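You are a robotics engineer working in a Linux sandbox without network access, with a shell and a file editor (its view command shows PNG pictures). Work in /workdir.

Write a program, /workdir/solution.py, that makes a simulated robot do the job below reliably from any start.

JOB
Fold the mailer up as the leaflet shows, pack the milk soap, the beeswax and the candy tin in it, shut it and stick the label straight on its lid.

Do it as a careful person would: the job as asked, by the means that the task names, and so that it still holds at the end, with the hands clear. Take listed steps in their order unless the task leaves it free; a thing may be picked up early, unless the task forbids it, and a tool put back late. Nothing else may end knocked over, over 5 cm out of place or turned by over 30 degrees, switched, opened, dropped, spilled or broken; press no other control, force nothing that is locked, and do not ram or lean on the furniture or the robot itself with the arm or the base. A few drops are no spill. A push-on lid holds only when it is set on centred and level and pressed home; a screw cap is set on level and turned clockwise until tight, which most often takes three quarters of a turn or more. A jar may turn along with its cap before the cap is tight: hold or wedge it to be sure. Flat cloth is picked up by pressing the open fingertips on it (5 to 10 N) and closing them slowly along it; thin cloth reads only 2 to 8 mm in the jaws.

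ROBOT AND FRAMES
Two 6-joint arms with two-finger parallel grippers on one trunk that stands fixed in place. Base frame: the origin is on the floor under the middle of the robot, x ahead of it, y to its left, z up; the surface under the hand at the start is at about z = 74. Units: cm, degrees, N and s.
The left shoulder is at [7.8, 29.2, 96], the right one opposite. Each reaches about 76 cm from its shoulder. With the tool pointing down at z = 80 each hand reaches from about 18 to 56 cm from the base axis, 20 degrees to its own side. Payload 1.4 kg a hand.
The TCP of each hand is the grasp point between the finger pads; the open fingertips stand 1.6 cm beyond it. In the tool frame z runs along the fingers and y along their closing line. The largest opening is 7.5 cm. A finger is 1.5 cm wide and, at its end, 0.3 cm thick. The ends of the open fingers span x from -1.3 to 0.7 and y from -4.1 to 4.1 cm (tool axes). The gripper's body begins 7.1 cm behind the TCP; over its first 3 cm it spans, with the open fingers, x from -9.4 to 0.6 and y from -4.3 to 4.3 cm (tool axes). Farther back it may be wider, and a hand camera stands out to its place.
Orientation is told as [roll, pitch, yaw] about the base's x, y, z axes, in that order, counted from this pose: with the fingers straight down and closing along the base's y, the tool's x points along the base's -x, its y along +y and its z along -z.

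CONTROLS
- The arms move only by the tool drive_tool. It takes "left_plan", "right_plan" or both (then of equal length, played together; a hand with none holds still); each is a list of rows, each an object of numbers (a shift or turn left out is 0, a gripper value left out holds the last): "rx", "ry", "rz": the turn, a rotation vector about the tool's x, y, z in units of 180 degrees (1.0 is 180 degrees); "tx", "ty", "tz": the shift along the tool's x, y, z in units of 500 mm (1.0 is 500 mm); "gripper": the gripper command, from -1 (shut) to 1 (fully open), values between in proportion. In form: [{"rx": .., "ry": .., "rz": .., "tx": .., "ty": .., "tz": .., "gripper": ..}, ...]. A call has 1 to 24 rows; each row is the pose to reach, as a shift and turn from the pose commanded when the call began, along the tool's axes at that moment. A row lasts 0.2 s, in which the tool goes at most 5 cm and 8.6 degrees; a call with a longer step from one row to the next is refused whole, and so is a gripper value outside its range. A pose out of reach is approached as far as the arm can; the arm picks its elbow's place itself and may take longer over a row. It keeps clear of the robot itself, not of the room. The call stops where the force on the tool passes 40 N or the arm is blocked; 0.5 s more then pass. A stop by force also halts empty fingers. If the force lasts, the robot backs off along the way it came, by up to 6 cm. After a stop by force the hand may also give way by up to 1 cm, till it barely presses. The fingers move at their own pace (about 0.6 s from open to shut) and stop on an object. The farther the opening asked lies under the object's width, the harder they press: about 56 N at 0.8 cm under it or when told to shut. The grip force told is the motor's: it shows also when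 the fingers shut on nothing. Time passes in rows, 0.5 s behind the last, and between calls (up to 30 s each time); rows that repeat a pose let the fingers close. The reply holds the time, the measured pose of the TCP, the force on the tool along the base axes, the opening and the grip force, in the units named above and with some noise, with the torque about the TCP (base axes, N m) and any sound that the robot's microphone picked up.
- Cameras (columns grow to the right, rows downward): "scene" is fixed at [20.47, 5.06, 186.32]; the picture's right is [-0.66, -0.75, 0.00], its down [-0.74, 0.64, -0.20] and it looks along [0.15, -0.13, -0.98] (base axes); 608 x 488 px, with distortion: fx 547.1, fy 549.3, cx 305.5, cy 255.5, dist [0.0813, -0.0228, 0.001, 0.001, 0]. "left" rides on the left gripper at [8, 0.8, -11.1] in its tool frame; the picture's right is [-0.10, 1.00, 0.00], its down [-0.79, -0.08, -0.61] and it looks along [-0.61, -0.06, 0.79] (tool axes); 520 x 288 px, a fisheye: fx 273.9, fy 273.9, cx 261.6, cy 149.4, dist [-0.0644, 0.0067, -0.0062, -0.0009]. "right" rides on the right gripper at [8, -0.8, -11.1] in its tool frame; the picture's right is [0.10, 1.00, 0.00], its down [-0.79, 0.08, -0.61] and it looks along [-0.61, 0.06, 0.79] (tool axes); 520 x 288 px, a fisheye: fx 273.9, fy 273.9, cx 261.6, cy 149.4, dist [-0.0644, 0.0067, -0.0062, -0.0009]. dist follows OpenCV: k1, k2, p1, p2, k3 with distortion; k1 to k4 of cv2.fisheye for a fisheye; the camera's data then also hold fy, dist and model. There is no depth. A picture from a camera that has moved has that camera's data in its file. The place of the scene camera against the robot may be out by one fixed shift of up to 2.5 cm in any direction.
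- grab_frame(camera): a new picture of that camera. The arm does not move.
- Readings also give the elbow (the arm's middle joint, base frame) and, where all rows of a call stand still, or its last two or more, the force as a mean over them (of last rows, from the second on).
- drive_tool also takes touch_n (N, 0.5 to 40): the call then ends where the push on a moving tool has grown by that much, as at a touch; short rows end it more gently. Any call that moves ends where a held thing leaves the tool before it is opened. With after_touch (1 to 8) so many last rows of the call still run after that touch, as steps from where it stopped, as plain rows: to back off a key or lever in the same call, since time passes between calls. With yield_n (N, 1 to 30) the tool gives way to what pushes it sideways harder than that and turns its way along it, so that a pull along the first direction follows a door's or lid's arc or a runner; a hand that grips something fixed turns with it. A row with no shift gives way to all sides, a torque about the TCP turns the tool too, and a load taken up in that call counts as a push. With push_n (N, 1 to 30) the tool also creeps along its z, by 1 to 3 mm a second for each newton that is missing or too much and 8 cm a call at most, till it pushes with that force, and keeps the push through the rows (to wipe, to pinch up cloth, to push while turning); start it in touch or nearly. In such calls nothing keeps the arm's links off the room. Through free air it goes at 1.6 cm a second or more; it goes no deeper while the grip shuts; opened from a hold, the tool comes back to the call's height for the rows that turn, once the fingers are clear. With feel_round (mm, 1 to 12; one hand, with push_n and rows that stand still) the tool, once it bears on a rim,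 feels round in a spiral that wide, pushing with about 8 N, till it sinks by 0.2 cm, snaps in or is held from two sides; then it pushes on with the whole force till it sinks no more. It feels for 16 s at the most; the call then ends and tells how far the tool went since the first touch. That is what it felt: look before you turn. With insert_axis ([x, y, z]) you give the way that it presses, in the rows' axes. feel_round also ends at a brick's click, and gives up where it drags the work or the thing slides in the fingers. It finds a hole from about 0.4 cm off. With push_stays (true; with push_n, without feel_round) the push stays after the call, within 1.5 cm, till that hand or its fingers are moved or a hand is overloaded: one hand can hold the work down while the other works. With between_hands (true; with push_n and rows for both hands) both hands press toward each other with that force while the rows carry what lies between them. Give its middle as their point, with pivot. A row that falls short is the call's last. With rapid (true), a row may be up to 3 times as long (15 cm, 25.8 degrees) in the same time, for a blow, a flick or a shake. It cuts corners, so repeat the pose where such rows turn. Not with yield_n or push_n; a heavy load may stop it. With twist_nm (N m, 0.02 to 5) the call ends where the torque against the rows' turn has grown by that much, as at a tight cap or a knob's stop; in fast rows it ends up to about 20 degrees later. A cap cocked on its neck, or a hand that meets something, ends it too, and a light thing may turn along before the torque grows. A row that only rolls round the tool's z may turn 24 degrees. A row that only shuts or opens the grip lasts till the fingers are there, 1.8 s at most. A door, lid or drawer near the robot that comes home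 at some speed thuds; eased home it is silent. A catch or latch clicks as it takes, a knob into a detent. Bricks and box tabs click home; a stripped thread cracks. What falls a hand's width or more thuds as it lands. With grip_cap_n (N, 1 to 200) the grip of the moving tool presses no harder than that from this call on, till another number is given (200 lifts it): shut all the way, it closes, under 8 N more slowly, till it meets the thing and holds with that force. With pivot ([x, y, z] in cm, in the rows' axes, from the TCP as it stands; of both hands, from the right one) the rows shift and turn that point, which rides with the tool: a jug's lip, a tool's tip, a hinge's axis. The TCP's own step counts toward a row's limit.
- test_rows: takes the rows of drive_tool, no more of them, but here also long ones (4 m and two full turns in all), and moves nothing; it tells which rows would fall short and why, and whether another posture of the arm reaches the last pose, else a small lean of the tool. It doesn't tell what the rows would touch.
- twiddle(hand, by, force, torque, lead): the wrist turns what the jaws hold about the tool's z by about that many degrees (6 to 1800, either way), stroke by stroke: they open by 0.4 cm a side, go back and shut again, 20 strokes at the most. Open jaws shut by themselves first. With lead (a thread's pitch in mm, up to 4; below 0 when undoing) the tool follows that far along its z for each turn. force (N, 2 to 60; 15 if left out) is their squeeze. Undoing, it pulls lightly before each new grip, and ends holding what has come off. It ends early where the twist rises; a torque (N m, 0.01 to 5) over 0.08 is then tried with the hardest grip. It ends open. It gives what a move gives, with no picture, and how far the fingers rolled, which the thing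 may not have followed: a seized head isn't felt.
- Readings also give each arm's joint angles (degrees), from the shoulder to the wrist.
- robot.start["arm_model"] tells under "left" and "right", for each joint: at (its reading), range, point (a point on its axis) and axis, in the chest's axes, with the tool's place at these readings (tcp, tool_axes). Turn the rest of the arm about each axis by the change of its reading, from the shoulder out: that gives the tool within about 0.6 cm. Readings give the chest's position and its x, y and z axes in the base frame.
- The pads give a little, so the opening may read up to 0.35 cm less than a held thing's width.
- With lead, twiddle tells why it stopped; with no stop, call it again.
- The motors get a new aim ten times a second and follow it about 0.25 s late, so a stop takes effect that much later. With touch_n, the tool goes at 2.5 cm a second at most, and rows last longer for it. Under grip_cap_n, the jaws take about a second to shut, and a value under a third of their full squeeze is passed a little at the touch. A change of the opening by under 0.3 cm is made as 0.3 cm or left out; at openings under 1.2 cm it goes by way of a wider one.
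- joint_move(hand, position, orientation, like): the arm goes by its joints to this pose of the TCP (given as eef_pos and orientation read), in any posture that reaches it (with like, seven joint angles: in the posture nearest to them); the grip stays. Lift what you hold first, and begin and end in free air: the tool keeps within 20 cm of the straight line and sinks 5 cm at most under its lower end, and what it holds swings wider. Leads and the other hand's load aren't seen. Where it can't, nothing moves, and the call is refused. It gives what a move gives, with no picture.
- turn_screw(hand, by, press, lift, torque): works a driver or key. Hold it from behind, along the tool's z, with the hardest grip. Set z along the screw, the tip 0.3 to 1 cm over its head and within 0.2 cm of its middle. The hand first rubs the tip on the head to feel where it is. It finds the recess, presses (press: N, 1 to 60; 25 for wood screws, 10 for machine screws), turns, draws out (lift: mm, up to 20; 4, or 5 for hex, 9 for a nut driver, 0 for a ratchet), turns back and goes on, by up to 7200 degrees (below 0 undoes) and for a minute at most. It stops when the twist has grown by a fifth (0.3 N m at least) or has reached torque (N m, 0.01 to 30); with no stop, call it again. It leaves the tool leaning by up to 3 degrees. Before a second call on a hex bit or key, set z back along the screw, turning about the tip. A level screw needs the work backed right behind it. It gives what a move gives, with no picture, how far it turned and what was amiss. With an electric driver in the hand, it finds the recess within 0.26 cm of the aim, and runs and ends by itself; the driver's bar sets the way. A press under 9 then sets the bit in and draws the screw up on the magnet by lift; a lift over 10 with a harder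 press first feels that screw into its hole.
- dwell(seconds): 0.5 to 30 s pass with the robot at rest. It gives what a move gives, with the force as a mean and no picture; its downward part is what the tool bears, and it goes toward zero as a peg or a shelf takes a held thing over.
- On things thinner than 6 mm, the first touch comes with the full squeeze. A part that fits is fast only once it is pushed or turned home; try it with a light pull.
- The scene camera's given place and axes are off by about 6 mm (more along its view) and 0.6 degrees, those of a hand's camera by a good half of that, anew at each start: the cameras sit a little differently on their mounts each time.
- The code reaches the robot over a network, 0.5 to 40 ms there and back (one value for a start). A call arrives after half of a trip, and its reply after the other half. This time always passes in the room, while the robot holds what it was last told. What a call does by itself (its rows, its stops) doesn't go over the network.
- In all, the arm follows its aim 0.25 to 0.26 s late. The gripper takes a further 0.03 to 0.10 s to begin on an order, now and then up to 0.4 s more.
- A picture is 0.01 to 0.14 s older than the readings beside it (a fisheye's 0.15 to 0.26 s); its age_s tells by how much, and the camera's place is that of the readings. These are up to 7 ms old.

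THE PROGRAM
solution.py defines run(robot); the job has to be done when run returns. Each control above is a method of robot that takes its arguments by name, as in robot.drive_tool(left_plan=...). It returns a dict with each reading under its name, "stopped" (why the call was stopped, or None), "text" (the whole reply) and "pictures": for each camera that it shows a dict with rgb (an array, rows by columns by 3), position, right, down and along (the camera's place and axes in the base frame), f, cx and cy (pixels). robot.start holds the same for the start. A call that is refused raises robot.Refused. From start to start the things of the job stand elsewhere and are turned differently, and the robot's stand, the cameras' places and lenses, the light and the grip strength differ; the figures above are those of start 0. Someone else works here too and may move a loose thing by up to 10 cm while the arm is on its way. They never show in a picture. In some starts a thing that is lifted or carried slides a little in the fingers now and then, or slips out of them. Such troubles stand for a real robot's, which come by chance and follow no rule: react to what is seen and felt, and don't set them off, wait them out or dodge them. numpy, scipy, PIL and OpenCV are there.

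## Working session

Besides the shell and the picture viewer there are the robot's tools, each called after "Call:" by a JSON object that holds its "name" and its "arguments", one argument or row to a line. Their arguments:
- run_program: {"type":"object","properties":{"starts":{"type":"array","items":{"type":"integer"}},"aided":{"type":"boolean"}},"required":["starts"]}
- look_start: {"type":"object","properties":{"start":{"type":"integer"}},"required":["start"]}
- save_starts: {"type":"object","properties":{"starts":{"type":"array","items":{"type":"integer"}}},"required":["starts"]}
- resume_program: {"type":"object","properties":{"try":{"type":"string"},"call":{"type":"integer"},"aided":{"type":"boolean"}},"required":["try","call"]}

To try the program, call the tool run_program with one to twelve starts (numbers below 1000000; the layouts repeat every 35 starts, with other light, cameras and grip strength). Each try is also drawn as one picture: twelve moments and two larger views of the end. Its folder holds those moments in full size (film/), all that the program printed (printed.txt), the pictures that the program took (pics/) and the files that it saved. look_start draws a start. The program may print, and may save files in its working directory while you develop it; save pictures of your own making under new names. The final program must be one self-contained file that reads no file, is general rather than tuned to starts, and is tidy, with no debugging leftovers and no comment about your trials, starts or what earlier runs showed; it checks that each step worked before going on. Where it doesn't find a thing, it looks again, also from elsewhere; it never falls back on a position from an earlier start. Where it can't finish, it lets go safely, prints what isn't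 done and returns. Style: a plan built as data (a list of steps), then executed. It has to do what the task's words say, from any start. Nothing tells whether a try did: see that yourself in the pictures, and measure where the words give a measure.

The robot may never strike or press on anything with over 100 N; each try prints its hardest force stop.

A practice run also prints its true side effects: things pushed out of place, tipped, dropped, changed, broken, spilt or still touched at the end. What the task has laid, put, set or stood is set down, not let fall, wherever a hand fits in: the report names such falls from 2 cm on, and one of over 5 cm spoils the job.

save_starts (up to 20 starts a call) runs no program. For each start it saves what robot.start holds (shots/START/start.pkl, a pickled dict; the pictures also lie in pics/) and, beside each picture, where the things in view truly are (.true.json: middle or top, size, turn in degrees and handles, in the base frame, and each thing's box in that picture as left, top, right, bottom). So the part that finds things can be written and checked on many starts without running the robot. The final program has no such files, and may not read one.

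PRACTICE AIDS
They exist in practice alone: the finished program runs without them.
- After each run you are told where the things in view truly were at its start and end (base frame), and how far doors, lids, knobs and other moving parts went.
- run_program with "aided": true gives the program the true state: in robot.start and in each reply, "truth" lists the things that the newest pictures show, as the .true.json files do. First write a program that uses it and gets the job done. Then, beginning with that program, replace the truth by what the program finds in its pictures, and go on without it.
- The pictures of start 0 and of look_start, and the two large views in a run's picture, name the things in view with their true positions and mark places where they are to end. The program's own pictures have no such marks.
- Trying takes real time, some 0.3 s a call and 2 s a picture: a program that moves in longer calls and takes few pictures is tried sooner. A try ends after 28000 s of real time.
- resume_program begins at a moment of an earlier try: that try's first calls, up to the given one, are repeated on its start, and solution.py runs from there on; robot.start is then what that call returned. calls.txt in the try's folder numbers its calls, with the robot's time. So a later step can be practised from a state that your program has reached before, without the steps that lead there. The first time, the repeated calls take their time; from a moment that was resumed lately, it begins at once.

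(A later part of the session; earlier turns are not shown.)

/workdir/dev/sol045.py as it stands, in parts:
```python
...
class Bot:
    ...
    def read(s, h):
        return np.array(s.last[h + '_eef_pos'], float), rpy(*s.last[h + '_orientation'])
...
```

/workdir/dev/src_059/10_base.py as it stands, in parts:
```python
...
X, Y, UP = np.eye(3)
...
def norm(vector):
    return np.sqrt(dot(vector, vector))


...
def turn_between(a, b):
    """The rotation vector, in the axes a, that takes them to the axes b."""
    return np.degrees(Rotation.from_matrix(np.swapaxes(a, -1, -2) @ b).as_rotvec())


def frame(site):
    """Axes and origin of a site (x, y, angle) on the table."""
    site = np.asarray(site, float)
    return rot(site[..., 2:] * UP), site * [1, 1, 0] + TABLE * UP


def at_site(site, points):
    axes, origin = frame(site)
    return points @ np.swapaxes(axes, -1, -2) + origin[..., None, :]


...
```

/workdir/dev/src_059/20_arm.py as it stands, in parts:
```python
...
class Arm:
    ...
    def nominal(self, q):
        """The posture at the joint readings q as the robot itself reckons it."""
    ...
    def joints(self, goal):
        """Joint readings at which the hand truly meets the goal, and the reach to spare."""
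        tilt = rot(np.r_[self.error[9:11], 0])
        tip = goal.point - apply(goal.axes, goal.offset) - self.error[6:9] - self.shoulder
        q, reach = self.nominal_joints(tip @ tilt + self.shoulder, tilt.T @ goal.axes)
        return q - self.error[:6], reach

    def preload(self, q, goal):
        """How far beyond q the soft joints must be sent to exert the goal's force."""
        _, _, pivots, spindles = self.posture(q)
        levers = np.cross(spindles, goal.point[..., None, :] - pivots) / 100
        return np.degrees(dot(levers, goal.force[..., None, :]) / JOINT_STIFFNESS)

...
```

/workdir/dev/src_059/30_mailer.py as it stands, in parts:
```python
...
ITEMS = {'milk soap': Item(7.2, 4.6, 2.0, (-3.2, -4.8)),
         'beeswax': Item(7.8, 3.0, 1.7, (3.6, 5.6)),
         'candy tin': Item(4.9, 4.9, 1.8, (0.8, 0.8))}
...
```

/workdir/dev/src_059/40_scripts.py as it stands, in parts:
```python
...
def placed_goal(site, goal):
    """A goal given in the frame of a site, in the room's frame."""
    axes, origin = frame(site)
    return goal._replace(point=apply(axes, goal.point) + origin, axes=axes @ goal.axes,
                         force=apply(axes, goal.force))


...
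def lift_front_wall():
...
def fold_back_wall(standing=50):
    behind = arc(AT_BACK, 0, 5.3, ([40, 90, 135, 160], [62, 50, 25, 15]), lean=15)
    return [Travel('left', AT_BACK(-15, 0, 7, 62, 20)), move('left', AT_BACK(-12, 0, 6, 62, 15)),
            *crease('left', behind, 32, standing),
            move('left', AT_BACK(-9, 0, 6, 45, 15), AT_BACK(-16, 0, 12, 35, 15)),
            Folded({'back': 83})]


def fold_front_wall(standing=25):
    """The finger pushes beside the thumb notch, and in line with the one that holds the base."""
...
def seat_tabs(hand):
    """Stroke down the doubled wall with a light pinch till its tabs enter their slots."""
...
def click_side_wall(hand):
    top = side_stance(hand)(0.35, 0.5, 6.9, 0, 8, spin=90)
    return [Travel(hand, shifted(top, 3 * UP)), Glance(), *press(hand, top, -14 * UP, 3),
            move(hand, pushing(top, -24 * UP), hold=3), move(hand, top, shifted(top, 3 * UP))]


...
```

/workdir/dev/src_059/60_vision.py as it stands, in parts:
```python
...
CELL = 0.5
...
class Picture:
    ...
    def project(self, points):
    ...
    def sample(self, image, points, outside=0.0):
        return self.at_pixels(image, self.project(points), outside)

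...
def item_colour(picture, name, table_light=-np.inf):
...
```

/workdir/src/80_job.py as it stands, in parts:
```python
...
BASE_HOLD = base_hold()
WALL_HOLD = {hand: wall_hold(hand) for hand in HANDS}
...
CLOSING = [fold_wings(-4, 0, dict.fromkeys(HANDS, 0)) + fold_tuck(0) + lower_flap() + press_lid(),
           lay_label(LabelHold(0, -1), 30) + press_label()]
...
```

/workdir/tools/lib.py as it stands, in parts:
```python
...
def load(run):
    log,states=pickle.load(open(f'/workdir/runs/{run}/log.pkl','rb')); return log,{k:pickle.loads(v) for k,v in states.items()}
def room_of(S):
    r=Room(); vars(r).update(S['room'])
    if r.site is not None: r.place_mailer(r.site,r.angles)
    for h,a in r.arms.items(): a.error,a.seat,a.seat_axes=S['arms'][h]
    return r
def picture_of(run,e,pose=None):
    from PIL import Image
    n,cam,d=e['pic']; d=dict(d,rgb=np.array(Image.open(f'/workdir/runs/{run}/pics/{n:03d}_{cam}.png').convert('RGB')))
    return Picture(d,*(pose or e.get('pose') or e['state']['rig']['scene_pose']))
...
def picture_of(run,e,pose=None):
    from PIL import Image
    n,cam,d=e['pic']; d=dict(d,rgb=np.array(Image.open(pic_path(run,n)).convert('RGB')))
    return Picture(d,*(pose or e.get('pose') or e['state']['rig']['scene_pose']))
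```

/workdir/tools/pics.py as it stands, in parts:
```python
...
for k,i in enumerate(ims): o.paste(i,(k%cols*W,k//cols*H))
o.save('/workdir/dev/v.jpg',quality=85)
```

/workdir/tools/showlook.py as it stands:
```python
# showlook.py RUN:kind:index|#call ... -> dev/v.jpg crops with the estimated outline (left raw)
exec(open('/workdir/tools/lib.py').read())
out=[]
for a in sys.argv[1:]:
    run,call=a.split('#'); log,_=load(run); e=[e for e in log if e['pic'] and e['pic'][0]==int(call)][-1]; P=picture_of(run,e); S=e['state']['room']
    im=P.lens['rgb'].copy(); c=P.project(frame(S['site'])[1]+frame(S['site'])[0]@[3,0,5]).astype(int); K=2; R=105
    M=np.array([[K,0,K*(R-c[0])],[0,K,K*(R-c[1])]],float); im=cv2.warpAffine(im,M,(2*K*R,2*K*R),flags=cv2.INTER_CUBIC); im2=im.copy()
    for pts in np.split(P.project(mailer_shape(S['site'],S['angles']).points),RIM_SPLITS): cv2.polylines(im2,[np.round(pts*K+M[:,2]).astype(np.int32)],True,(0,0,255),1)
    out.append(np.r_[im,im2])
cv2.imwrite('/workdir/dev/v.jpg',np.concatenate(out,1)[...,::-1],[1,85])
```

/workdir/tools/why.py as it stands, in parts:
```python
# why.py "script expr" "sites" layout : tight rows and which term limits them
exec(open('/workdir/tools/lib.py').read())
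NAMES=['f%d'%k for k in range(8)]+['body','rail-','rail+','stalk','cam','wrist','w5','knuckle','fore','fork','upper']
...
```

```bash
cd /workdir; python3 tools/showlook.py 059_start26#429 059_start26#414 059_start32#427 2>&1 | tail -3; grep -n "SEEN\|LOOK\|TROUBLE\|STEP" runs/059_start32/trace.txt | sed -n '/STEP 23/,/STEP 24/p' | cut -c1-160
```

```text
355: 854 #380 STEP 23 pack the candy tin
358: 860 #384  SEEN candy tin left [37.2 47.7  6. ] d [-0.1  2.8 77. ]
371: 886 #398  LOOK [44.   3.9  6. ] back 89 | d [-0.3  2.1 -0. ] M[44.3  1.8  6. ] t0 
372: 886 #398  SEEN beeswax scene None 
374: 891 #401  SEEN beeswax left None 
376: 894 #404  SEEN beeswax left None 
378: 897 #407  SEEN beeswax left None 
380: 901 #410  SEEN beeswax left None 
382: 904 #413  SEEN beeswax left None 
384: 907 #416  SEEN beeswax left None 
386: 918 #420  SEEN beeswax left None 
388: 927 #424  SEEN beeswax left None 
390: 930 #427  SEEN beeswax left None 
391: 930 #427 TROUBLE the beeswax is nowhere to be seen | M[44.3  1.8  6. ] t0 
394: 937 #433  LOOK [44.   3.9  6. ] back 89 | d [-0.3  2.1 -0. ] M[44.3  1.8  6. ] t0 
395: 937 #433  SEEN beeswax scene None 
397: 943 #436  SEEN beeswax left None 
399: 946 #439  SEEN beeswax left None 
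401: 949 #442  SEEN beeswax left None 
403: 953 #445  SEEN beeswax left None 
405: 956 #448  SEEN beeswax left None 
407: 958 #451  SEEN beeswax left None 
409: 967 #455  SEEN beeswax left None 
411: 975 #459  SEEN beeswax left None 
413: 978 #462  SEEN beeswax left None 
414: 978 #462 TROUBLE the beeswax is nowhere to be seen | M[44.3  1.8  6. ] t0 
418: 986 #469  LOOK [44.  4.  6.] back 89 | d [-0.3  2.2  0. ] M[44.3  1.8  6. ] t0 
419: 986 #469  SEEN beeswax scene None 
421: 991 #472  SEEN beeswax left None 
423: 994 #475  SEEN beeswax left None 
425: 997 #478  SEEN beeswax left None 
427:1001 #481  SEEN beeswax left None 
429:1004 #484  SEEN beeswax left None 
431:1006 #487  SEEN beeswax left None 
433:1018 #491  SEEN beeswax left None 
435:1029 #495  SEEN beeswax left [75.8 74.1 18. ] d [31.3 66.7 18. ]
436:1029 #495 STEP 23 pack the candy tin
437:1029 #495 STEP 24 place the box for closing
```

```bash
cd /workdir; python3 - <<'E'
exec(open('/workdir/tools/lib.py').read())
ims=[]
for run in sorted(glob.glob('runs/05[39]_start*')):
    run=run[5:]
    log,_=load(run)
    steps=[(int(l.split()[1][1:]),int(l.split()[3])) for l in open(f'runs/{run}/trace.txt') if ' STEP ' in l]
    out=[]
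    for e in log:
        if e['kind']!='look' or e['pic'][1]!='scene': continue
        st=[s for c,s in steps if c<e['pic'][0]]
        if not st or st[-1] not in (20,21,22,23): continue
        P=picture_of(run,e); site=e['state']['room']['site']
        floor = np.array(list(product(np.arange(-5, 5.1, CELL), np.arange(-8, 8.1, CELL), [1.8])))
        v=[P.sample(item_colour(P, n), at_site(site, floor)[None]).sum() * CELL ** 2 for n in ITEMS]
        out.append('%d:%s'%(st[-1],'/'.join('%.0f'%x for x in v)))
        last=P,site,st[-1]
    print(run,*out)
    if out and last[2]==23:
        P,site,_=last; c=P.project(frame(site)[1]+3*UP).astype(int); im=P.lens['rgb'][c[1]-60:c[1]+60,c[0]-60:c[0]+60]
        im=cv2.resize(im,None,fx=2,fy=2,interpolation=cv2.INTER_CUBIC); cv2.putText(im,run[1:3]+run[9:],(2,14),0,.5,(255,255,255)); ims.append(im)
while len(ims)%6: ims.append(ims[0]*0)
cv2.imwrite('dev/v.jpg',np.concatenate([np.concatenate(ims[i:i+6],1) for i in range(0,len(ims),6)])[...,::-1],[1,88])
E
```

```text
053_start0 20:0/0/0 21:36/0/0 22:36/11/0 23:36/10/24
053_start1 20:0/0/0 21:36/0/0 22:36/12/0 23:36/9/24
053_start10 20:0/0/0 21:34/0/0 22:34/10/0 23:35/10/22
053_start11 20:0/0/0 21:30/0/0 22:30/11/0 23:27/13/23
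053_start2 20:0/0/0 21:29/0/0 22:30/13/0 23:29/13/22
053_start3 20:0/0/0 21:34/0/0 22:34/13/0 23:34/13/22
053_start4 20:0/0/0 21:37/0/0 22:37/0/0 22:37/13/0 23:38/12/23
053_start5 20:0/0/0 21:25/0/0 22:25/0/0 22:25/9/0 23:21/11/24
053_start6 20:0/0/0 21:33/0/0 22:33/9/0 23:35/8/23
053_start7
053_start8 20:0/0/0 21:34/1/0 22:34/13/0 23:32/15/24
053_start9 20:0/0/0 21:37/0/0 22:37/11/0 23:37/12/24
059_start24 20:0/0/0 21:33/0/0 22:33/13/0 23:33/13/22
059_start25 20:0/0/0 21:32/0/0 22:33/13/0 23:31/13/23
059_start26
059_start27 20:0/0/0 21:33/0/0 22:33/11/0 23:33/11/23
059_start28 20:0/0/0 21:35/0/0 22:35/0/0 22:35/12/0 23:35/12/23
059_start29 20:0/0/0 21:35/0/0 22:35/10/0 23:35/11/23
059_start30 20:0/0/0 21:32/0/0 22:32/13/0 23:32/13/0 23:33/13/23
059_start31 20:0/0/0 21:37/0/0 22:37/12/0 23:37/10/23
059_start32 20:0/0/0 21:41/0/0 22:40/3/0 23:39/1/25 23:39/1/25 23:39/1/25
059_start33 20:0/0/0 21:34/0/0 22:35/11/0 23:35/14/23
059_start34 20:0/0/0 21:35/0/0 22:35/14/0 23:36/14/23
059_start7 20:0/0/0 21:0/0/0 21:32/0/0 22:32/11/0 23:31/11/25
```

View /workdir/dev/v.jpg

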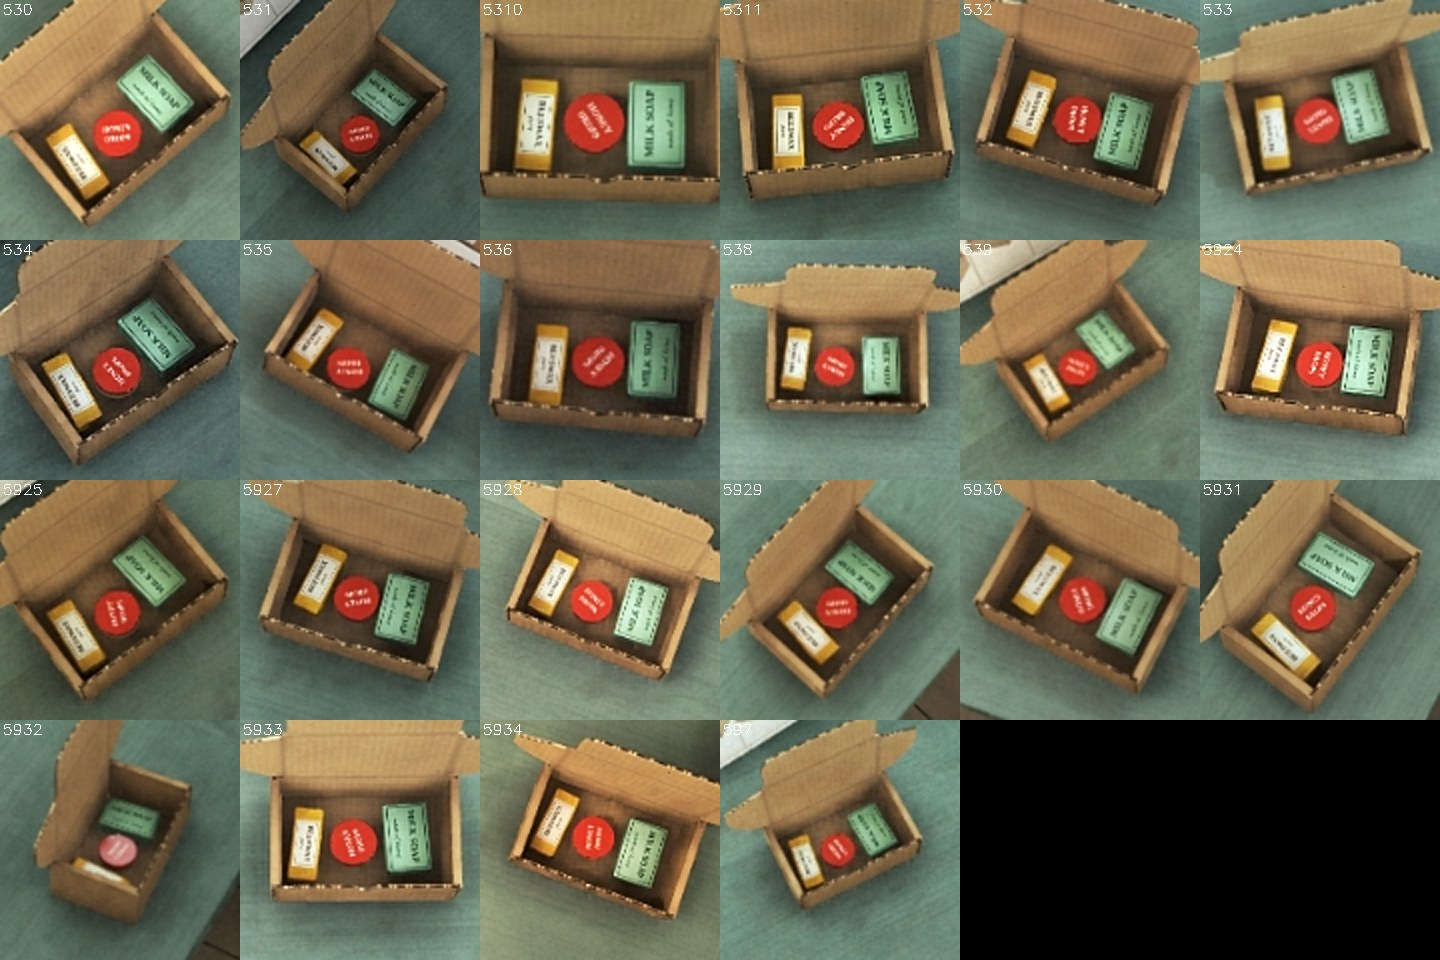

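```bash
cd /workdir; grep -E "LOOK.* [RL]o (5[6-9]|6[0-9]|7[0-9]) " runs/0{49,52,53,59}_start*/trace.txt | grep -v 059_start26 | cut -c6-210 | head -20; echo; grep -h HEARD runs/05[239]_start*/trace.txt | cut -d' ' -f4- | sed 's/^#[0-9]* //' | sort | uniq -c; grep -c HEARD runs/05[39]_start*/trace.txt | tr '\n' ' ' | sed 's/runs\///g;s/\/trace.txt//g'
```

```text
049_start1/trace.txt: 623 #283  LOOK [39.5  7.8  4. ] back 62 front 79 Ro 76 Rt 10 | d [-0.3 -0.   0. ] M[39.8  7.8  4. ] t0 back 63 front 85 Lbe -9 Lfe -9 Rbe 64 Rfe 96 Ri 63 Ro 47 Rt 28
049_start10/trace.txt: 890 #396  LOOK [50.3 -0.5  9.9] back 84 front 79 Lo 70 Lt 104 | d [ 0.7 -0.2 -0.1] M[49.6 -0.3 10. ] t0 back 88 front 90 Lbe 89 Lfe 89 Li 38 Lo 72 Lt 66 Lw 88 Rbe 90 Rfe 90 Ri 90 Ro 
049_start10/trace.txt: 903 #404  LOOK [50.2 -0.3 10.2] back 86 front 81 Lo 72 Lt 14 | d [0.6 0.  0.2] M[49.6 -0.3 10. ] t0 back 88 front 90 Lbe 89 Lfe 89 Li 39 Lo 72 Lt 66 Lw 88 Rbe 90 Rfe 90 Ri 90 Ro 90 R
049_start10/trace.txt: 946 #427  LOOK [50.1 -0.6 10.8] back 84 front 83 Lo 58 Lt 34 | d [ 0.8 -0.5 -0.2] M[49.3 -0.1 11. ] t0 back 88 front 90 Lbe 89 Lfe 89 Li 47 Lo 64 Lt 63 Lw 88 Rbe 90 Rfe 90 Ri 90 Ro 9
049_start10/trace.txt: 959 #435  LOOK [49.9 -0.1 10.7] back 88 front 82 Lo 64 Lt 20 | d [ 0.6 -0.  -0.3] M[49.3 -0.1 11. ] t0 back 88 front 90 Lbe 89 Lfe 89 Li 47 Lo 64 Lt 63 Lw 88 Rbe 90 Rfe 90 Ri 90 Ro 9
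049_start2/trace.txt: 606 #278  LOOK [40.   9.9  5.2] back 85 front 80 Ro 56 Rt -8 | d [ 0.9 -1.4  0.2] M[39.1 11.3  5. ] t0 back 84 front 90 Lbe -12 Lfe -10 Rbe 86 Rfe 89 Ri 63 Ro 52 Rt 51
049_start3/trace.txt: 682 #313  LOOK [40.3 12.3  2. ] back 84 front 84 Ro 56 Rt -7 | d [ 0.4 -0.2  0. ] M[39.9 12.5  2. ] t0 back 84 front 85 Lbe -11 Lfe -7 Rbe 86 Rfe 91 Ri 64 Ro 50 Rt 39

     62 HEARD click, click
053_start0:2 053_start1:2 053_start10:2 053_start11:2 053_start2:2 053_start3:2 053_start4:2 053_start5:2 053_start6:2 053_start7:0 053_start8:2 053_start9:2 059_start24:2 059_start25:2 059_start26:2 059_start27:2 059_start28:2 059_start29:2 059_start30:2 059_start31:2 059_start32:2 059_start33:2 059_start34:2 059_start7:2 
```

```bash
cd /workdir; sed -n '/STEP 5 /,/STEP 6 /p' runs/059_start25/trace.txt | cut -c1-200 | head -60; grep -n "^17[01] \|^18[45] " runs/059_start25/calls.txt | cut -c1-300
```

```text
 425 #167 STEP 5 lift the back wall
 430 #168    travel r [38.3 12.1 80.3] | M[39.  15.3 91. ] t0 front 24
 432 #170    r [-2.5  0.   1.3] err[0.2 0.2 0. ] F[-3  3  2] w0.0 g44 | M[39.  15.3 91. ] t0 front 24 
 435 #171    r [-2.3  0.5  0.5] err[0. 0. 0.] F[0 0 0] w0.0 g43 | M[39.  15.4 91. ] t0 front 19 
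 435 #171 TROUBLE stopped in row 9 (right hand): the arm was blocked; the commanded pose is now the measured one | M[39.  15.4 91. ] t0 front 19
 436 #173    r [-2.3  0.5  0.5] err[ 0.3 -0.2  0.4] F[0 1 3] w1.19 g0 | M[39.  15.3 91. ] t0 front 18 
 438 #174    r [-7.2  0.4  5. ] err[-0.1 -0.1 -0.8] F[ 0 -2 -2] w1.19 g0 | M[39.  15.1 91. ] t0 front 18 
 442 #175    travel r [ 21.6 -45.6  99. ] | M[39.  15.1 91. ] t0 front 18
 447 #178    travel l [ 0.3 51.3 99. ] | M[39.  15.1 91. ] t0 front 18
 447 #179  LOOK [38.2 14.3 90.6] front 19 | d [-0.8 -0.8 -0.4] M[39.  15.1 91. ] t0 front 18
 447 #179  SEEN milk soap scene [49.7 51.2 27. ] d [-1.  -1.2  0. ]
 447 #179  SEEN beeswax scene [53.9 41.8 13. ] d [-0.6 -1.  -1. ]
 447 #179  SEEN candy tin scene [37.9 51.2 -3. ] d [ -0.6  -0.8 -17. ]
 447 #179 STEP 5 lift the back wall
 450 #180    travel l [21.6 45.6 99. ] | M[39.  15.1 91. ] t0 front 18
 451 #181    travel r [ 21.6 -45.6  99. ] | M[39.  15.1 91. ] t0 front 18
 456 #182    travel r [38.2 11.8 80.3] | M[39.  15.1 91. ] t0 front 18
 458 #184    r [-2.5  0.   1.3] err[0.2 0.2 0.1] F[0 3 3] w0.0 g44 | M[39.  15.1 91. ] t0 front 18 
 460 #185    r [-2.3  0.5  0.4] err[0. 0. 0.] F[0 0 1] w0.0 g44 | M[39.  15.1 91. ] t0 front 18 
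 460 #185 TROUBLE stopped in row 9 (right hand): the arm was blocked; the commanded pose is now the measured one | M[39.  15.1 91. ] t0 front 18
 462 #187    r [-2.3  0.5  0.4] err[ 0.4 -0.1  0.5] F[ 0 -1  2] w1.19 g0 | M[39.  15.1 91. ] t0 front 18 
 464 #188    r [-7.2  0.4  4.9] err[-0.3  0.  -1. ] F[ 2 -3 -2] w1.19 g0 | M[38.9 14.8 91. ] t0 front 18 
 464 #189    travel l [21.6 45.6 99. ] | M[38.9 14.8 91. ] t0 front 18
 469 #190    travel r [ 21.6 -45.6  99. ] | M[38.9 14.8 91. ] t0 front 18
 472 #193    travel l [ 7.9 51.9 99. ] | M[38.9 14.8 91. ] t0 front 18
 472 #194  LOOK [38.1 14.1 90.5] front 13 | d [-0.8 -0.7 -0.5] M[38.9 14.8 91. ] t0 front 18
 472 #194  SEEN milk soap scene [49.9 51.3 24. ] d [-0.8 -1.1 -3. ]
 472 #194  SEEN beeswax scene [53.9 41.9 14.5] d [-0.6 -0.9  0.5]
 472 #194  SEEN candy tin scene [37.9 51.2 17. ] d [-0.6 -0.8  3. ]
 472 #194 STEP 5 lift the back wall
 475 #195    travel l [21.6 45.6 99. ] | M[38.9 14.8 91. ] t0 front 18
 475 #196    travel r [ 21.6 -45.6  99. ] | M[38.9 14.8 91. ] t0 front 18
 480 #197    travel r [38.1 11.6 80.3] | M[38.9 14.8 91. ] t0 front 18
 482 #199    r [-2.5  0.   1.3] err[0.  0.2 0.1] F[-2  3  1] w0.0 g44 | M[38.9 14.8 91. ] t0 front 18 
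 484 #200    r [-2.5  0.   0.3] err[-0.3  0.4 -0.6] F[-3  2 24] w0.0 g44 | M[38.9 14.8 91. ] t0 front 18 
 486 #201    travel l [38.6 44.3 78. ] | M[38.9 14.8 91. ] t0 front 18
 487 #202    l [30.2 -0.7  1.2] err[-0.2 -0.1 -0.1] F[0 0 1] w3.97 g0 | M[38.9 14.8 91. ] t0 front 18 
 491 #203    l [28.8 -0.7  1.3] err[-0.2 -0.1 -0.1] F[ 6  0 -2] w3.73 g3 | M[38.9 14.8 91. ] t0 front 18 
 494 #204    l [28.8 -0.7  1.3] err[-1.1  0.3  0.2] F[0 2 0] w3.7 g1 | M[38.9 14.8 91. ] t0 back 4 front 18 lid 4 
 495 #205    l [27.5 -0.   1.2] err[ 0.  -0.  -0.1] F[-1  3  1] w3.7 g0 | M[38.9 14.8 91. ] t0 back 3 front 18 lid 3 
 502 #207    l [-4.4  0.  18.1] err[-0.2  0.2 -0.2] F[1 1 1] w4.51 g0 | M[38.9 14.8 91. ] t0 back 113 front 17 lid 10 tuck 3 
 506 #208    l [27.6  0.  12. ] err[ 0.1 -0.1 -0.1] F[ 1 -1  0] w2.11 g0 | M[38.9 14.8 91. ] t0 back 50 front 17 
 510 #209    travel l [21.6 45.6 99. ] | M[38.9 14.8 91. ] t0 back 50 front 17
 510 #210  LOOK [38.1 14.1 90.5] back 51 | d [-0.8 -0.7 -0.5] M[38.9 14.8 91. ] t0 back 50 front 17
 510 #210 STEP 6 fold the back wall up
170:170 431.7 s drive_tool
171:171 434.8 s drive_tool
184:184 457.6 s drive_tool
185:185 460.4 s drive_tool
```

```bash
cd /workdir; cat src/20_arm.py | sed -n 1,154p
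```

```text
# ---------------------------------------------------------------- arms

# A contact point to reach with the tool's axes, the opening, the push to exert there and the
# point's offset from the middle of the fingertips. With a leading dimension it is a track.
Goal = namedtuple('Goal', 'point axes width force offset')
Posture = namedtuple('Posture', 'tip axes pivots spindles')

FINGERTIP = 1.6
WRIST_TO_TIP = np.array([4.4, 0, 16.63 + FINGERTIP])
SHOULDER_OFFSET, UPPER_ARM, FOREARM, FOREARM_KINK, WRIST = 2.0, 26.4, 25.22, 13.76, 7.4
JOINT_RANGE = np.array([[-148, -88, 2, -88, 2, -118], [173, 118, 175, 88, 178, 118]])
JOINT_STIFFNESS = np.array([80, 80, 80, 10, 10, 10])
JOINT_FRICTION = np.array([0.3, 0.6, 0.35, 0.3, 0.4, 0.35])

# Capsules (end, end, radius) round one finger and round the rest of the hand, in tool axes.
FINGER_HULL = [([0, 0.1, -0.4], [0, 1.6, -7.6], 0.45), ([0, 0.1, -0.4], [-5.8, 0.8, -5.4], 0.45),
               ([-5.8, 0.8, -5.4], [-8.7, 1.2, -7.1], 0.6), ([-8.3, 1, -7.9], [0, 1, -7.9], 1.0)]
HAND_HULL = [([-4.45, 0, -12.1], [-4.45, 0, -15.6], 3.0),
             ([-8, -3.3, -10.1], [-8, 3.3, -10.1], 1.2), ([-1, -3.3, -10.1], [-1, 3.3, -10.1], 1.2),
             ([0, 0, -13.6], [8, 0.8, -14.1], 1.0), ([8.7, 0.8, -13.6], [8.7, 0.8, -13.5], 2.0),
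             ([-4.45, 0, -18.2], [-4.45, 0, -17.2], 3.0)]
HULL_RADIUS = np.array([c[2] for c in 2 * FINGER_HULL + HAND_HULL] + [3.2, 2.8, 2.7, 4.6, 4.0])
GUARD_RADIUS = HULL_RADIUS + np.r_[9 * [0], 0.4, 0.4, 0, 0, 0, 0.3, 0, 0, 0.8, 0.8]   # arm to arm
FINGER_ENDS = np.array([c[:2] for c in FINGER_HULL])
TOOL_ENDS = np.r_[FINGER_ENDS, FINGER_ENDS * [1, -1, 1], [c[:2] for c in HAND_HULL]]
TOOL_SPREAD = np.r_[4 * [0.5], 4 * [-0.5], 6 * [0]][:, None, None] * Y
PAST_FINGERS = slice(8, None)


class Arm:
    """Kinematics of one arm. Its readings are off by `error`, which is found by calibration:
    six joint offsets, a shift and two tilts of the shoulder, and the camera's seat."""

    def __init__(self, hand):
        self.sign = SIGN[hand]
        self.shoulder = np.array([6.0, 30.0 * self.sign, 96.0])
        self.error = np.zeros(17)
        self.seat, self.seat_axes = ZERO, np.eye(3)

    def nominal(self, q):
        """The posture at the joint readings q as the robot itself reckons it."""
        q = np.moveaxis(np.asarray(q, float), -1, 0)
        out = heading(-self.sign * q[0])
        across = np.cross(UP, out)

        def link(angle):
            c, s = cos_sin(angle[..., None])
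            return s * out + c * UP

        pitch = q[1] + q[2] + q[3]
        shoulder = self.shoulder + SHOULDER_OFFSET * out
        elbow = shoulder + UPPER_ARM * link(q[1])
        knuckle = elbow + FOREARM * link(q[1] + q[2] - FOREARM_KINK)
        wrist = knuckle + WRIST * link(pitch)
        hinge = link(pitch - 90)
        c, s = cos_sin(q[4][..., None] - 90)
        z = c * link(pitch) + self.sign * s * across
        c, s = cos_sin(self.sign * q[5][..., None])
        x = -c * hinge + s * np.cross(z, hinge)
        axes = np.stack([x, np.cross(z, x), z], -1)
        pivots = np.stack([self.shoulder + 0 * out, shoulder, elbow, knuckle, wrist, wrist], -2)
        spindles = np.stack([-self.sign * UP + 0 * out, across, across, across,
                             self.sign * hinge, -self.sign * z], -2)
        return Posture(wrist + axes @ WRIST_TO_TIP, axes, pivots, spindles)

    def nominal_joints(self, tip, axes):
        """Joint readings for a pose, and by how much it lies within the arm's reach."""
        z = axes[..., 2]
        wrist = tip - axes @ WRIST_TO_TIP - self.shoulder
        out = heading(bearing(wrist))
        pitch = np.degrees(np.arctan2(dot(z, out), z[..., 2])) % 360
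        yaw = np.degrees(np.arcsin(np.clip(self.sign * dot(z, np.cross(UP, out)), -1, 1)))
        c, s = cos_sin(pitch)
        hinge = s[..., None] * UP - c[..., None] * out
        roll = np.arctan2(dot(axes[..., 0], np.cross(z, hinge)), -dot(axes[..., 0], hinge))
        far, high = dot(wrist, out) - SHOULDER_OFFSET - WRIST * s, wrist[..., 2] - WRIST * c
        span = np.hypot(far, high)
        cosine = (span ** 2 - UPPER_ARM ** 2 - FOREARM ** 2) / (2 * UPPER_ARM * FOREARM)
        bend = np.arccos(np.clip(cosine, -1, 1))
        lift = np.degrees(np.arctan2(far, high) - np.arctan2(FOREARM * np.sin(bend),
                                                             UPPER_ARM + FOREARM * np.cos(bend)))
        elbow = np.degrees(bend) + FOREARM_KINK
        q = [-self.sign * bearing(wrist), lift, elbow, pitch - lift - elbow, yaw + 90,
             self.sign * np.degrees(roll)]
        return np.stack(q, -1), UPPER_ARM + FOREARM - span

    def posture(self, q, error=None):
        """The true posture at the joint readings q."""
        error = self.error if error is None else error
        tip, axes, pivots, spindles = self.nominal(q + error[:6])
        tilt = rot(np.r_[error[9:11], 0])
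        shift = self.shoulder + error[6:9] - tilt @ self.shoulder
        return Posture(tip @ tilt.T + shift, tilt @ axes, pivots @ tilt.T + shift,
                       spindles @ tilt.T)

    def camera(self, q, error=None):
        """The true place and axes of the hand's camera."""
        error = self.error if error is None else error
        tip, axes = self.posture(q, error)[:2]
        return tip + axes @ (self.seat + error[11:14]), axes @ rot(error[14:]) @ self.seat_axes

    def camera_joints(self, position, axes):
        """The joint readings behind the pose that the robot gives for the camera."""
        axes = axes @ self.seat_axes.T
        return self.nominal_joints(position - axes @ self.seat, axes)[0]

    def joints(self, goal):
        """Joint readings at which the hand truly meets the goal, and the reach to spare."""
        tilt = rot(np.r_[self.error[9:11], 0])
        tip = goal.point - apply(goal.axes, goal.offset) - self.error[6:9] - self.shoulder
        q, reach = self.nominal_joints(tip @ tilt + self.shoulder, tilt.T @ goal.axes)
        return q - self.error[:6], reach

    def preload(self, q, goal):
        """How far beyond q the soft joints must be sent to exert the goal's force."""
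        _, _, pivots, spindles = self.posture(q)
        levers = np.cross(spindles, goal.point[..., None, :] - pivots) / 100
        return np.degrees(dot(levers, goal.force[..., None, :]) / JOINT_STIFFNESS)

    def parked(self, swing, width=0.0):
        """A goal high above the table, swung out to the arm's own side."""
        out = heading(self.sign * swing)
        return Goal(self.shoulder + 22 * out + 3 * UP, rot(self.sign * swing * UP) @ LEVEL, width,
                    ZERO, ZERO)

    def hull(self, posture, width):
        """The ends of the capsules round the hand and the arm."""
        tip, axes, pivots, spindles = posture
        local = TOOL_ENDS + TOOL_SPREAD * np.asarray(width, float)[..., None, None, None]
        tool = np.einsum('...ij,...kej->...kei', axes, local * [1, self.sign, 1])
        shoulder, elbow, knuckle, wrist = (pivots[..., k, :] for k in (1, 2, 3, 4))
        across, hinge = spindles[..., 3, :], self.sign * spindles[..., 4, :]
        fork = elbow + 0.5 * (knuckle - elbow) + 0.12 * np.cross(across, knuckle - elbow)
        links = [(wrist + 2 * hinge, wrist + 7 * hinge),
                 (knuckle - 2.5 * across, knuckle + 2.5 * across), (elbow, knuckle), (elbow, fork),
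                 (shoulder, elbow)]
        links = np.stack([np.stack(ends, -2) for ends in links], -3)
        return np.concatenate([tool + tip[..., None, None, :], links], -3)


def hull_points(hull, count):
    along = np.linspace(0, 1, count)[:, None]
    return hull[..., :1, :] + along * (hull[..., 1:, :] - hull[..., :1, :])


def hull_gap(a, b):
    distance = segment_distance(a[..., :, None, :, :], b[..., None, :, :, :])
    return (distance - GUARD_RADIUS[:, None] - GUARD_RADIUS).min((-1, -2))


def joint_slack(q):
    return np.minimum(q - JOINT_RANGE[0], JOINT_RANGE[1] - q).min(-1)
```

```bash
cd /workdir; python3 - <<'E'
exec(open('/workdir/tools/lib.py').read())
def lag(r,h,g):
    a=r.arms[h]; q=a.joints(g)[0]; d=a.preload(q,g); A,B=a.nominal(q),a.nominal(q+d)
    return '%4.1fcm %4.1fdeg'%(norm((B.tip-1.6*B.axes[:,2])-(A.tip-1.6*A.axes[:,2])),norm(turn_between(A.axes,B.axes)))+' '+str(d.round(1))
def heavy(script):
    o=[]
    for e in script:
        if isinstance(e,Scoop): o+=heavy(e.moves)
        if isinstance(e,Seat): o+=heavy(e.moves)
        if isinstance(e,Move):
            for h,gs in e.goals.items(): o+=[(h,g) for g in gs if norm(g.force)>8]
    return o
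for run in sorted(glob.glob('runs/059_start*'))+sorted(glob.glob('runs/053_start*'))[:6]:
    run=run[5:]; log,S=load(run)
    for k,s in S.items():
        if k[0]==5:
            r=room_of(s); h,g=heavy(BASE_HOLD.bear)[0]
            print(run,r.site,lag(r,h,placed_goal(r.site,g)))
log,S=load('059_start25')
for i,scr in ((4,lift_front_wall()),(6,fold_back_wall()),(7,fold_front_wall()),(10,WALL_HOLD['left'].bear),(14,click_side_wall('right')+seat_tabs('right')),(16,WALL_HOLD['right'].bear),(19,click_side_wall('left')+seat_tabs('left')),(25,CLOSING[0]),(27,CLOSING[1])):
    r=room_of([s for k,s in S.items() if k[0]==i][0]); seen=set()
    for h,g in heavy(scr):
        if (h,tuple(g.force.round())) in seen: continue
        seen.add((h,tuple(g.force.round()))); print(i,h,g.force,lag(r,h,placed_goal(r.site,g)))
E
```

```text
059_start24 [44.71 -7.83 84.19] 10.3cm 19.6deg [ 0.3  6.1  2.7  1.6 18.  -4.3]
059_start25 [38.22 14.61 90.78] 14.9cm 25.3deg [ 0.3  7.9  4.2 11.5 14.1 -4.3]
059_start25 [38.16 14.33 90.64] 14.8cm 25.2deg [ 0.3  7.8  4.1 11.4 14.1 -4.3]
059_start25 [38.12 14.08 90.47] 14.8cm 25.2deg [ 0.3  7.8  4.1 11.4 14.1 -4.3]
059_start26 [47.25  6.29 91.58] 13.4cm 21.6deg [ 0.4  7.6  3.8  4.4 17.2 -4.3]
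059_start27 [ 40.32   7.81 100.26] 12.6cm 21.2deg [ 0.4  7.3  3.6  3.7 17.4 -4.3]
059_start28 [41.72  7.31 84.76] 13.8cm 23.7deg [ 0.3  7.5  3.8  9.2 15.3 -4.3]
059_start29 [48.51  0.42 91.81] 12.6cm 20.5deg [ 0.4  7.4  3.5  1.6 17.9 -4.3]
059_start30 [46.34 -5.48 77.44] 11.7cm 21.5deg [ 0.3  6.6  3.2  6.4 16.5 -4.3]
059_start31 [46.15  1.39 82.67] 13.1cm 22.4deg [ 0.4  7.3  3.6  6.9 16.2 -4.3]
059_start32 [45.98  6.05 85.71] 12.8cm 22.4deg [ 0.4  7.1  3.6  7.5 16.  -4.3]
059_start33 [38.27  8.18 86.06] 13.0cm 23.6deg [ 0.3  7.   3.6 10.4 14.6 -4.3]
059_start34 [43.36  7.17 85.8 ] 13.7cm 23.8deg [ 0.3  7.4  3.8  9.6 15.  -4.3]
059_start7 [ 41.38 -10.56  71.3 ]  9.5cm 20.2deg [ 0.3  5.4  2.4  6.1 16.6 -4.3]
053_start0 [43.73  9.51 85.64] 14.2cm 24.4deg [ 0.3  7.5  3.9 10.6 14.6 -4.3]
053_start1 [38.7  16.04 94.64] 14.8cm 24.6deg [ 0.4  7.8  4.1 10.5 14.5 -4.3]
053_start10 [41.7  14.59 93.18] 14.9cm 24.6deg [ 0.3  7.9  4.2 10.  14.9 -4.3]
053_start11 [42.23  9.22 94.8 ] 13.0cm 22.2deg [ 0.4  7.2  3.6  6.8 16.3 -4.3]
053_start2 [45.41  6.07 86.85] 13.9cm 23.6deg [ 0.3  7.6  3.9  8.9 15.4 -4.3]
053_start3 [45.2   6.71 91.17] 13.2cm 22.4deg [ 0.3  7.3  3.7  6.6 16.4 -4.3]
4 left [ -2.   0. -16.]  3.3cm  5.5deg [ 0.4  3.1  1.8 -0.1  2.8 -0. ]
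4 left [ -2.   0. -22.]  6.3cm 11.9deg [0.4 4.5 2.6 2.9 6.4 0. ]
6 left [-6.75  0.   -8.04]  2.5cm  4.8deg [ 1.5  1.7  0.9  0.2 -3.1  0.8]
6 left [ -6.89   0.   -11.02]  3.1cm  5.5deg [ 1.6  2.3  1.2  0.5 -2.8  0.7]
7 left [ -2.   0. -20.]  6.0cm 10.4deg [ 0.5  4.3  2.6  3.4 -1.6  0.2]
7 right [ 6.75  0.   -8.04]  3.3cm  4.6deg [ 1.6  2.3  0.6  0.8  3.7 -0.6]
7 right [  6.89   0.   -11.02]  5.3cm  8.1deg [ 1.6  3.3  1.2  2.6  5.5 -1.2]
10 left [ -0.  -0. -18.]  6.4cm 11.8deg [0.  4.3 2.9 3.8 4.2 0. ]
14 right [ -0.  -0. -14.]  5.2cm  7.7deg [ 0.   4.4  2.4 -0.3 -4.   0.5]
14 right [ -0.  -0. -24.]  8.8cm 13.2deg [ 0.1  7.6  4.1 -0.5 -6.8  0.8]
14 right [ 0.  0. -9.]  4.4cm  7.6deg [ 0.   2.8  1.7  2.9 -1.3  0. ]
14 right [  0.   0. -11.]  5.4cm  9.2deg [ 0.   3.5  2.1  3.6 -1.5  0. ]
14 right [  0.   0. -10.]  4.9cm  8.4deg [ 0.   3.1  1.9  3.3 -1.4  0. ]
14 right [  0.   0. -12.]  5.9cm 10.1deg [ 0.   3.8  2.2  3.9 -1.7  0. ]
14 right [  0.   0. -16.]  7.8cm 13.4deg [ 0.1  5.   3.   5.2 -2.2  0. ]
14 right [  0.   0. -18.]  8.7cm 15.2deg [ 0.1  5.7  3.5  5.9 -2.5  0. ]
14 right [  0.   0. -20.]  9.7cm 16.8deg [ 0.1  6.3  3.7  6.5 -2.8  0. ]
16 right [ -0.  -0. -18.]  8.7cm 15.1deg [ 0.1  5.6  3.5  5.7  3.4 -0. ]
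19 left [ -0.  -0. -14.]  4.4cm  7.7deg [ 0.   3.5  2.3  0.8 -4.   0.5]
19 left [ -0.  -0. -24.]  7.5cm 13.3deg [ 0.   6.   3.9  1.4 -6.9  0.8]
19 left [ 0.  0. -9.]  4.0cm  7.3deg [ 0.   2.3  1.6  3.5 -0.8 -0. ]
19 left [  0.   0. -11.]  4.9cm  8.9deg [ 0.   2.8  1.9  4.2 -1.  -0. ]
19 left [  0.   0. -10.]  4.5cm  8.2deg [ 0.   2.5  1.8  3.8 -0.9 -0. ]
19 left [  0.   0. -12.]  5.3cm  9.7deg [ 0.   3.   2.   4.6 -1.  -0. ]
19 left [  0.   0. -16.]  7.1cm 12.9deg [ 0.   4.   2.7  6.1 -1.4 -0. ]
19 left [  0.   0. -18.]  8.0cm 14.7deg [ 0.   4.5  3.2  6.9 -1.6 -0. ]
19 left [  0.   0. -20.]  8.8cm 16.1deg [ 0.   5.   3.4  7.7 -1.7 -0. ]
25 left [-0. -0. -9.]  7.6cm 15.4deg [ 0.   2.5  1.6 11.3  1.6 -2. ]
25 right [ -0.  -0. -14.]  7.1cm 13.8deg [0.  4.6 3.  5.7 0.7 1.3]
27 left [ -0.  -0. -10.]  6.0cm 10.1deg [ 0.   3.5  2.2  3.9  3.2 -0. ]
```

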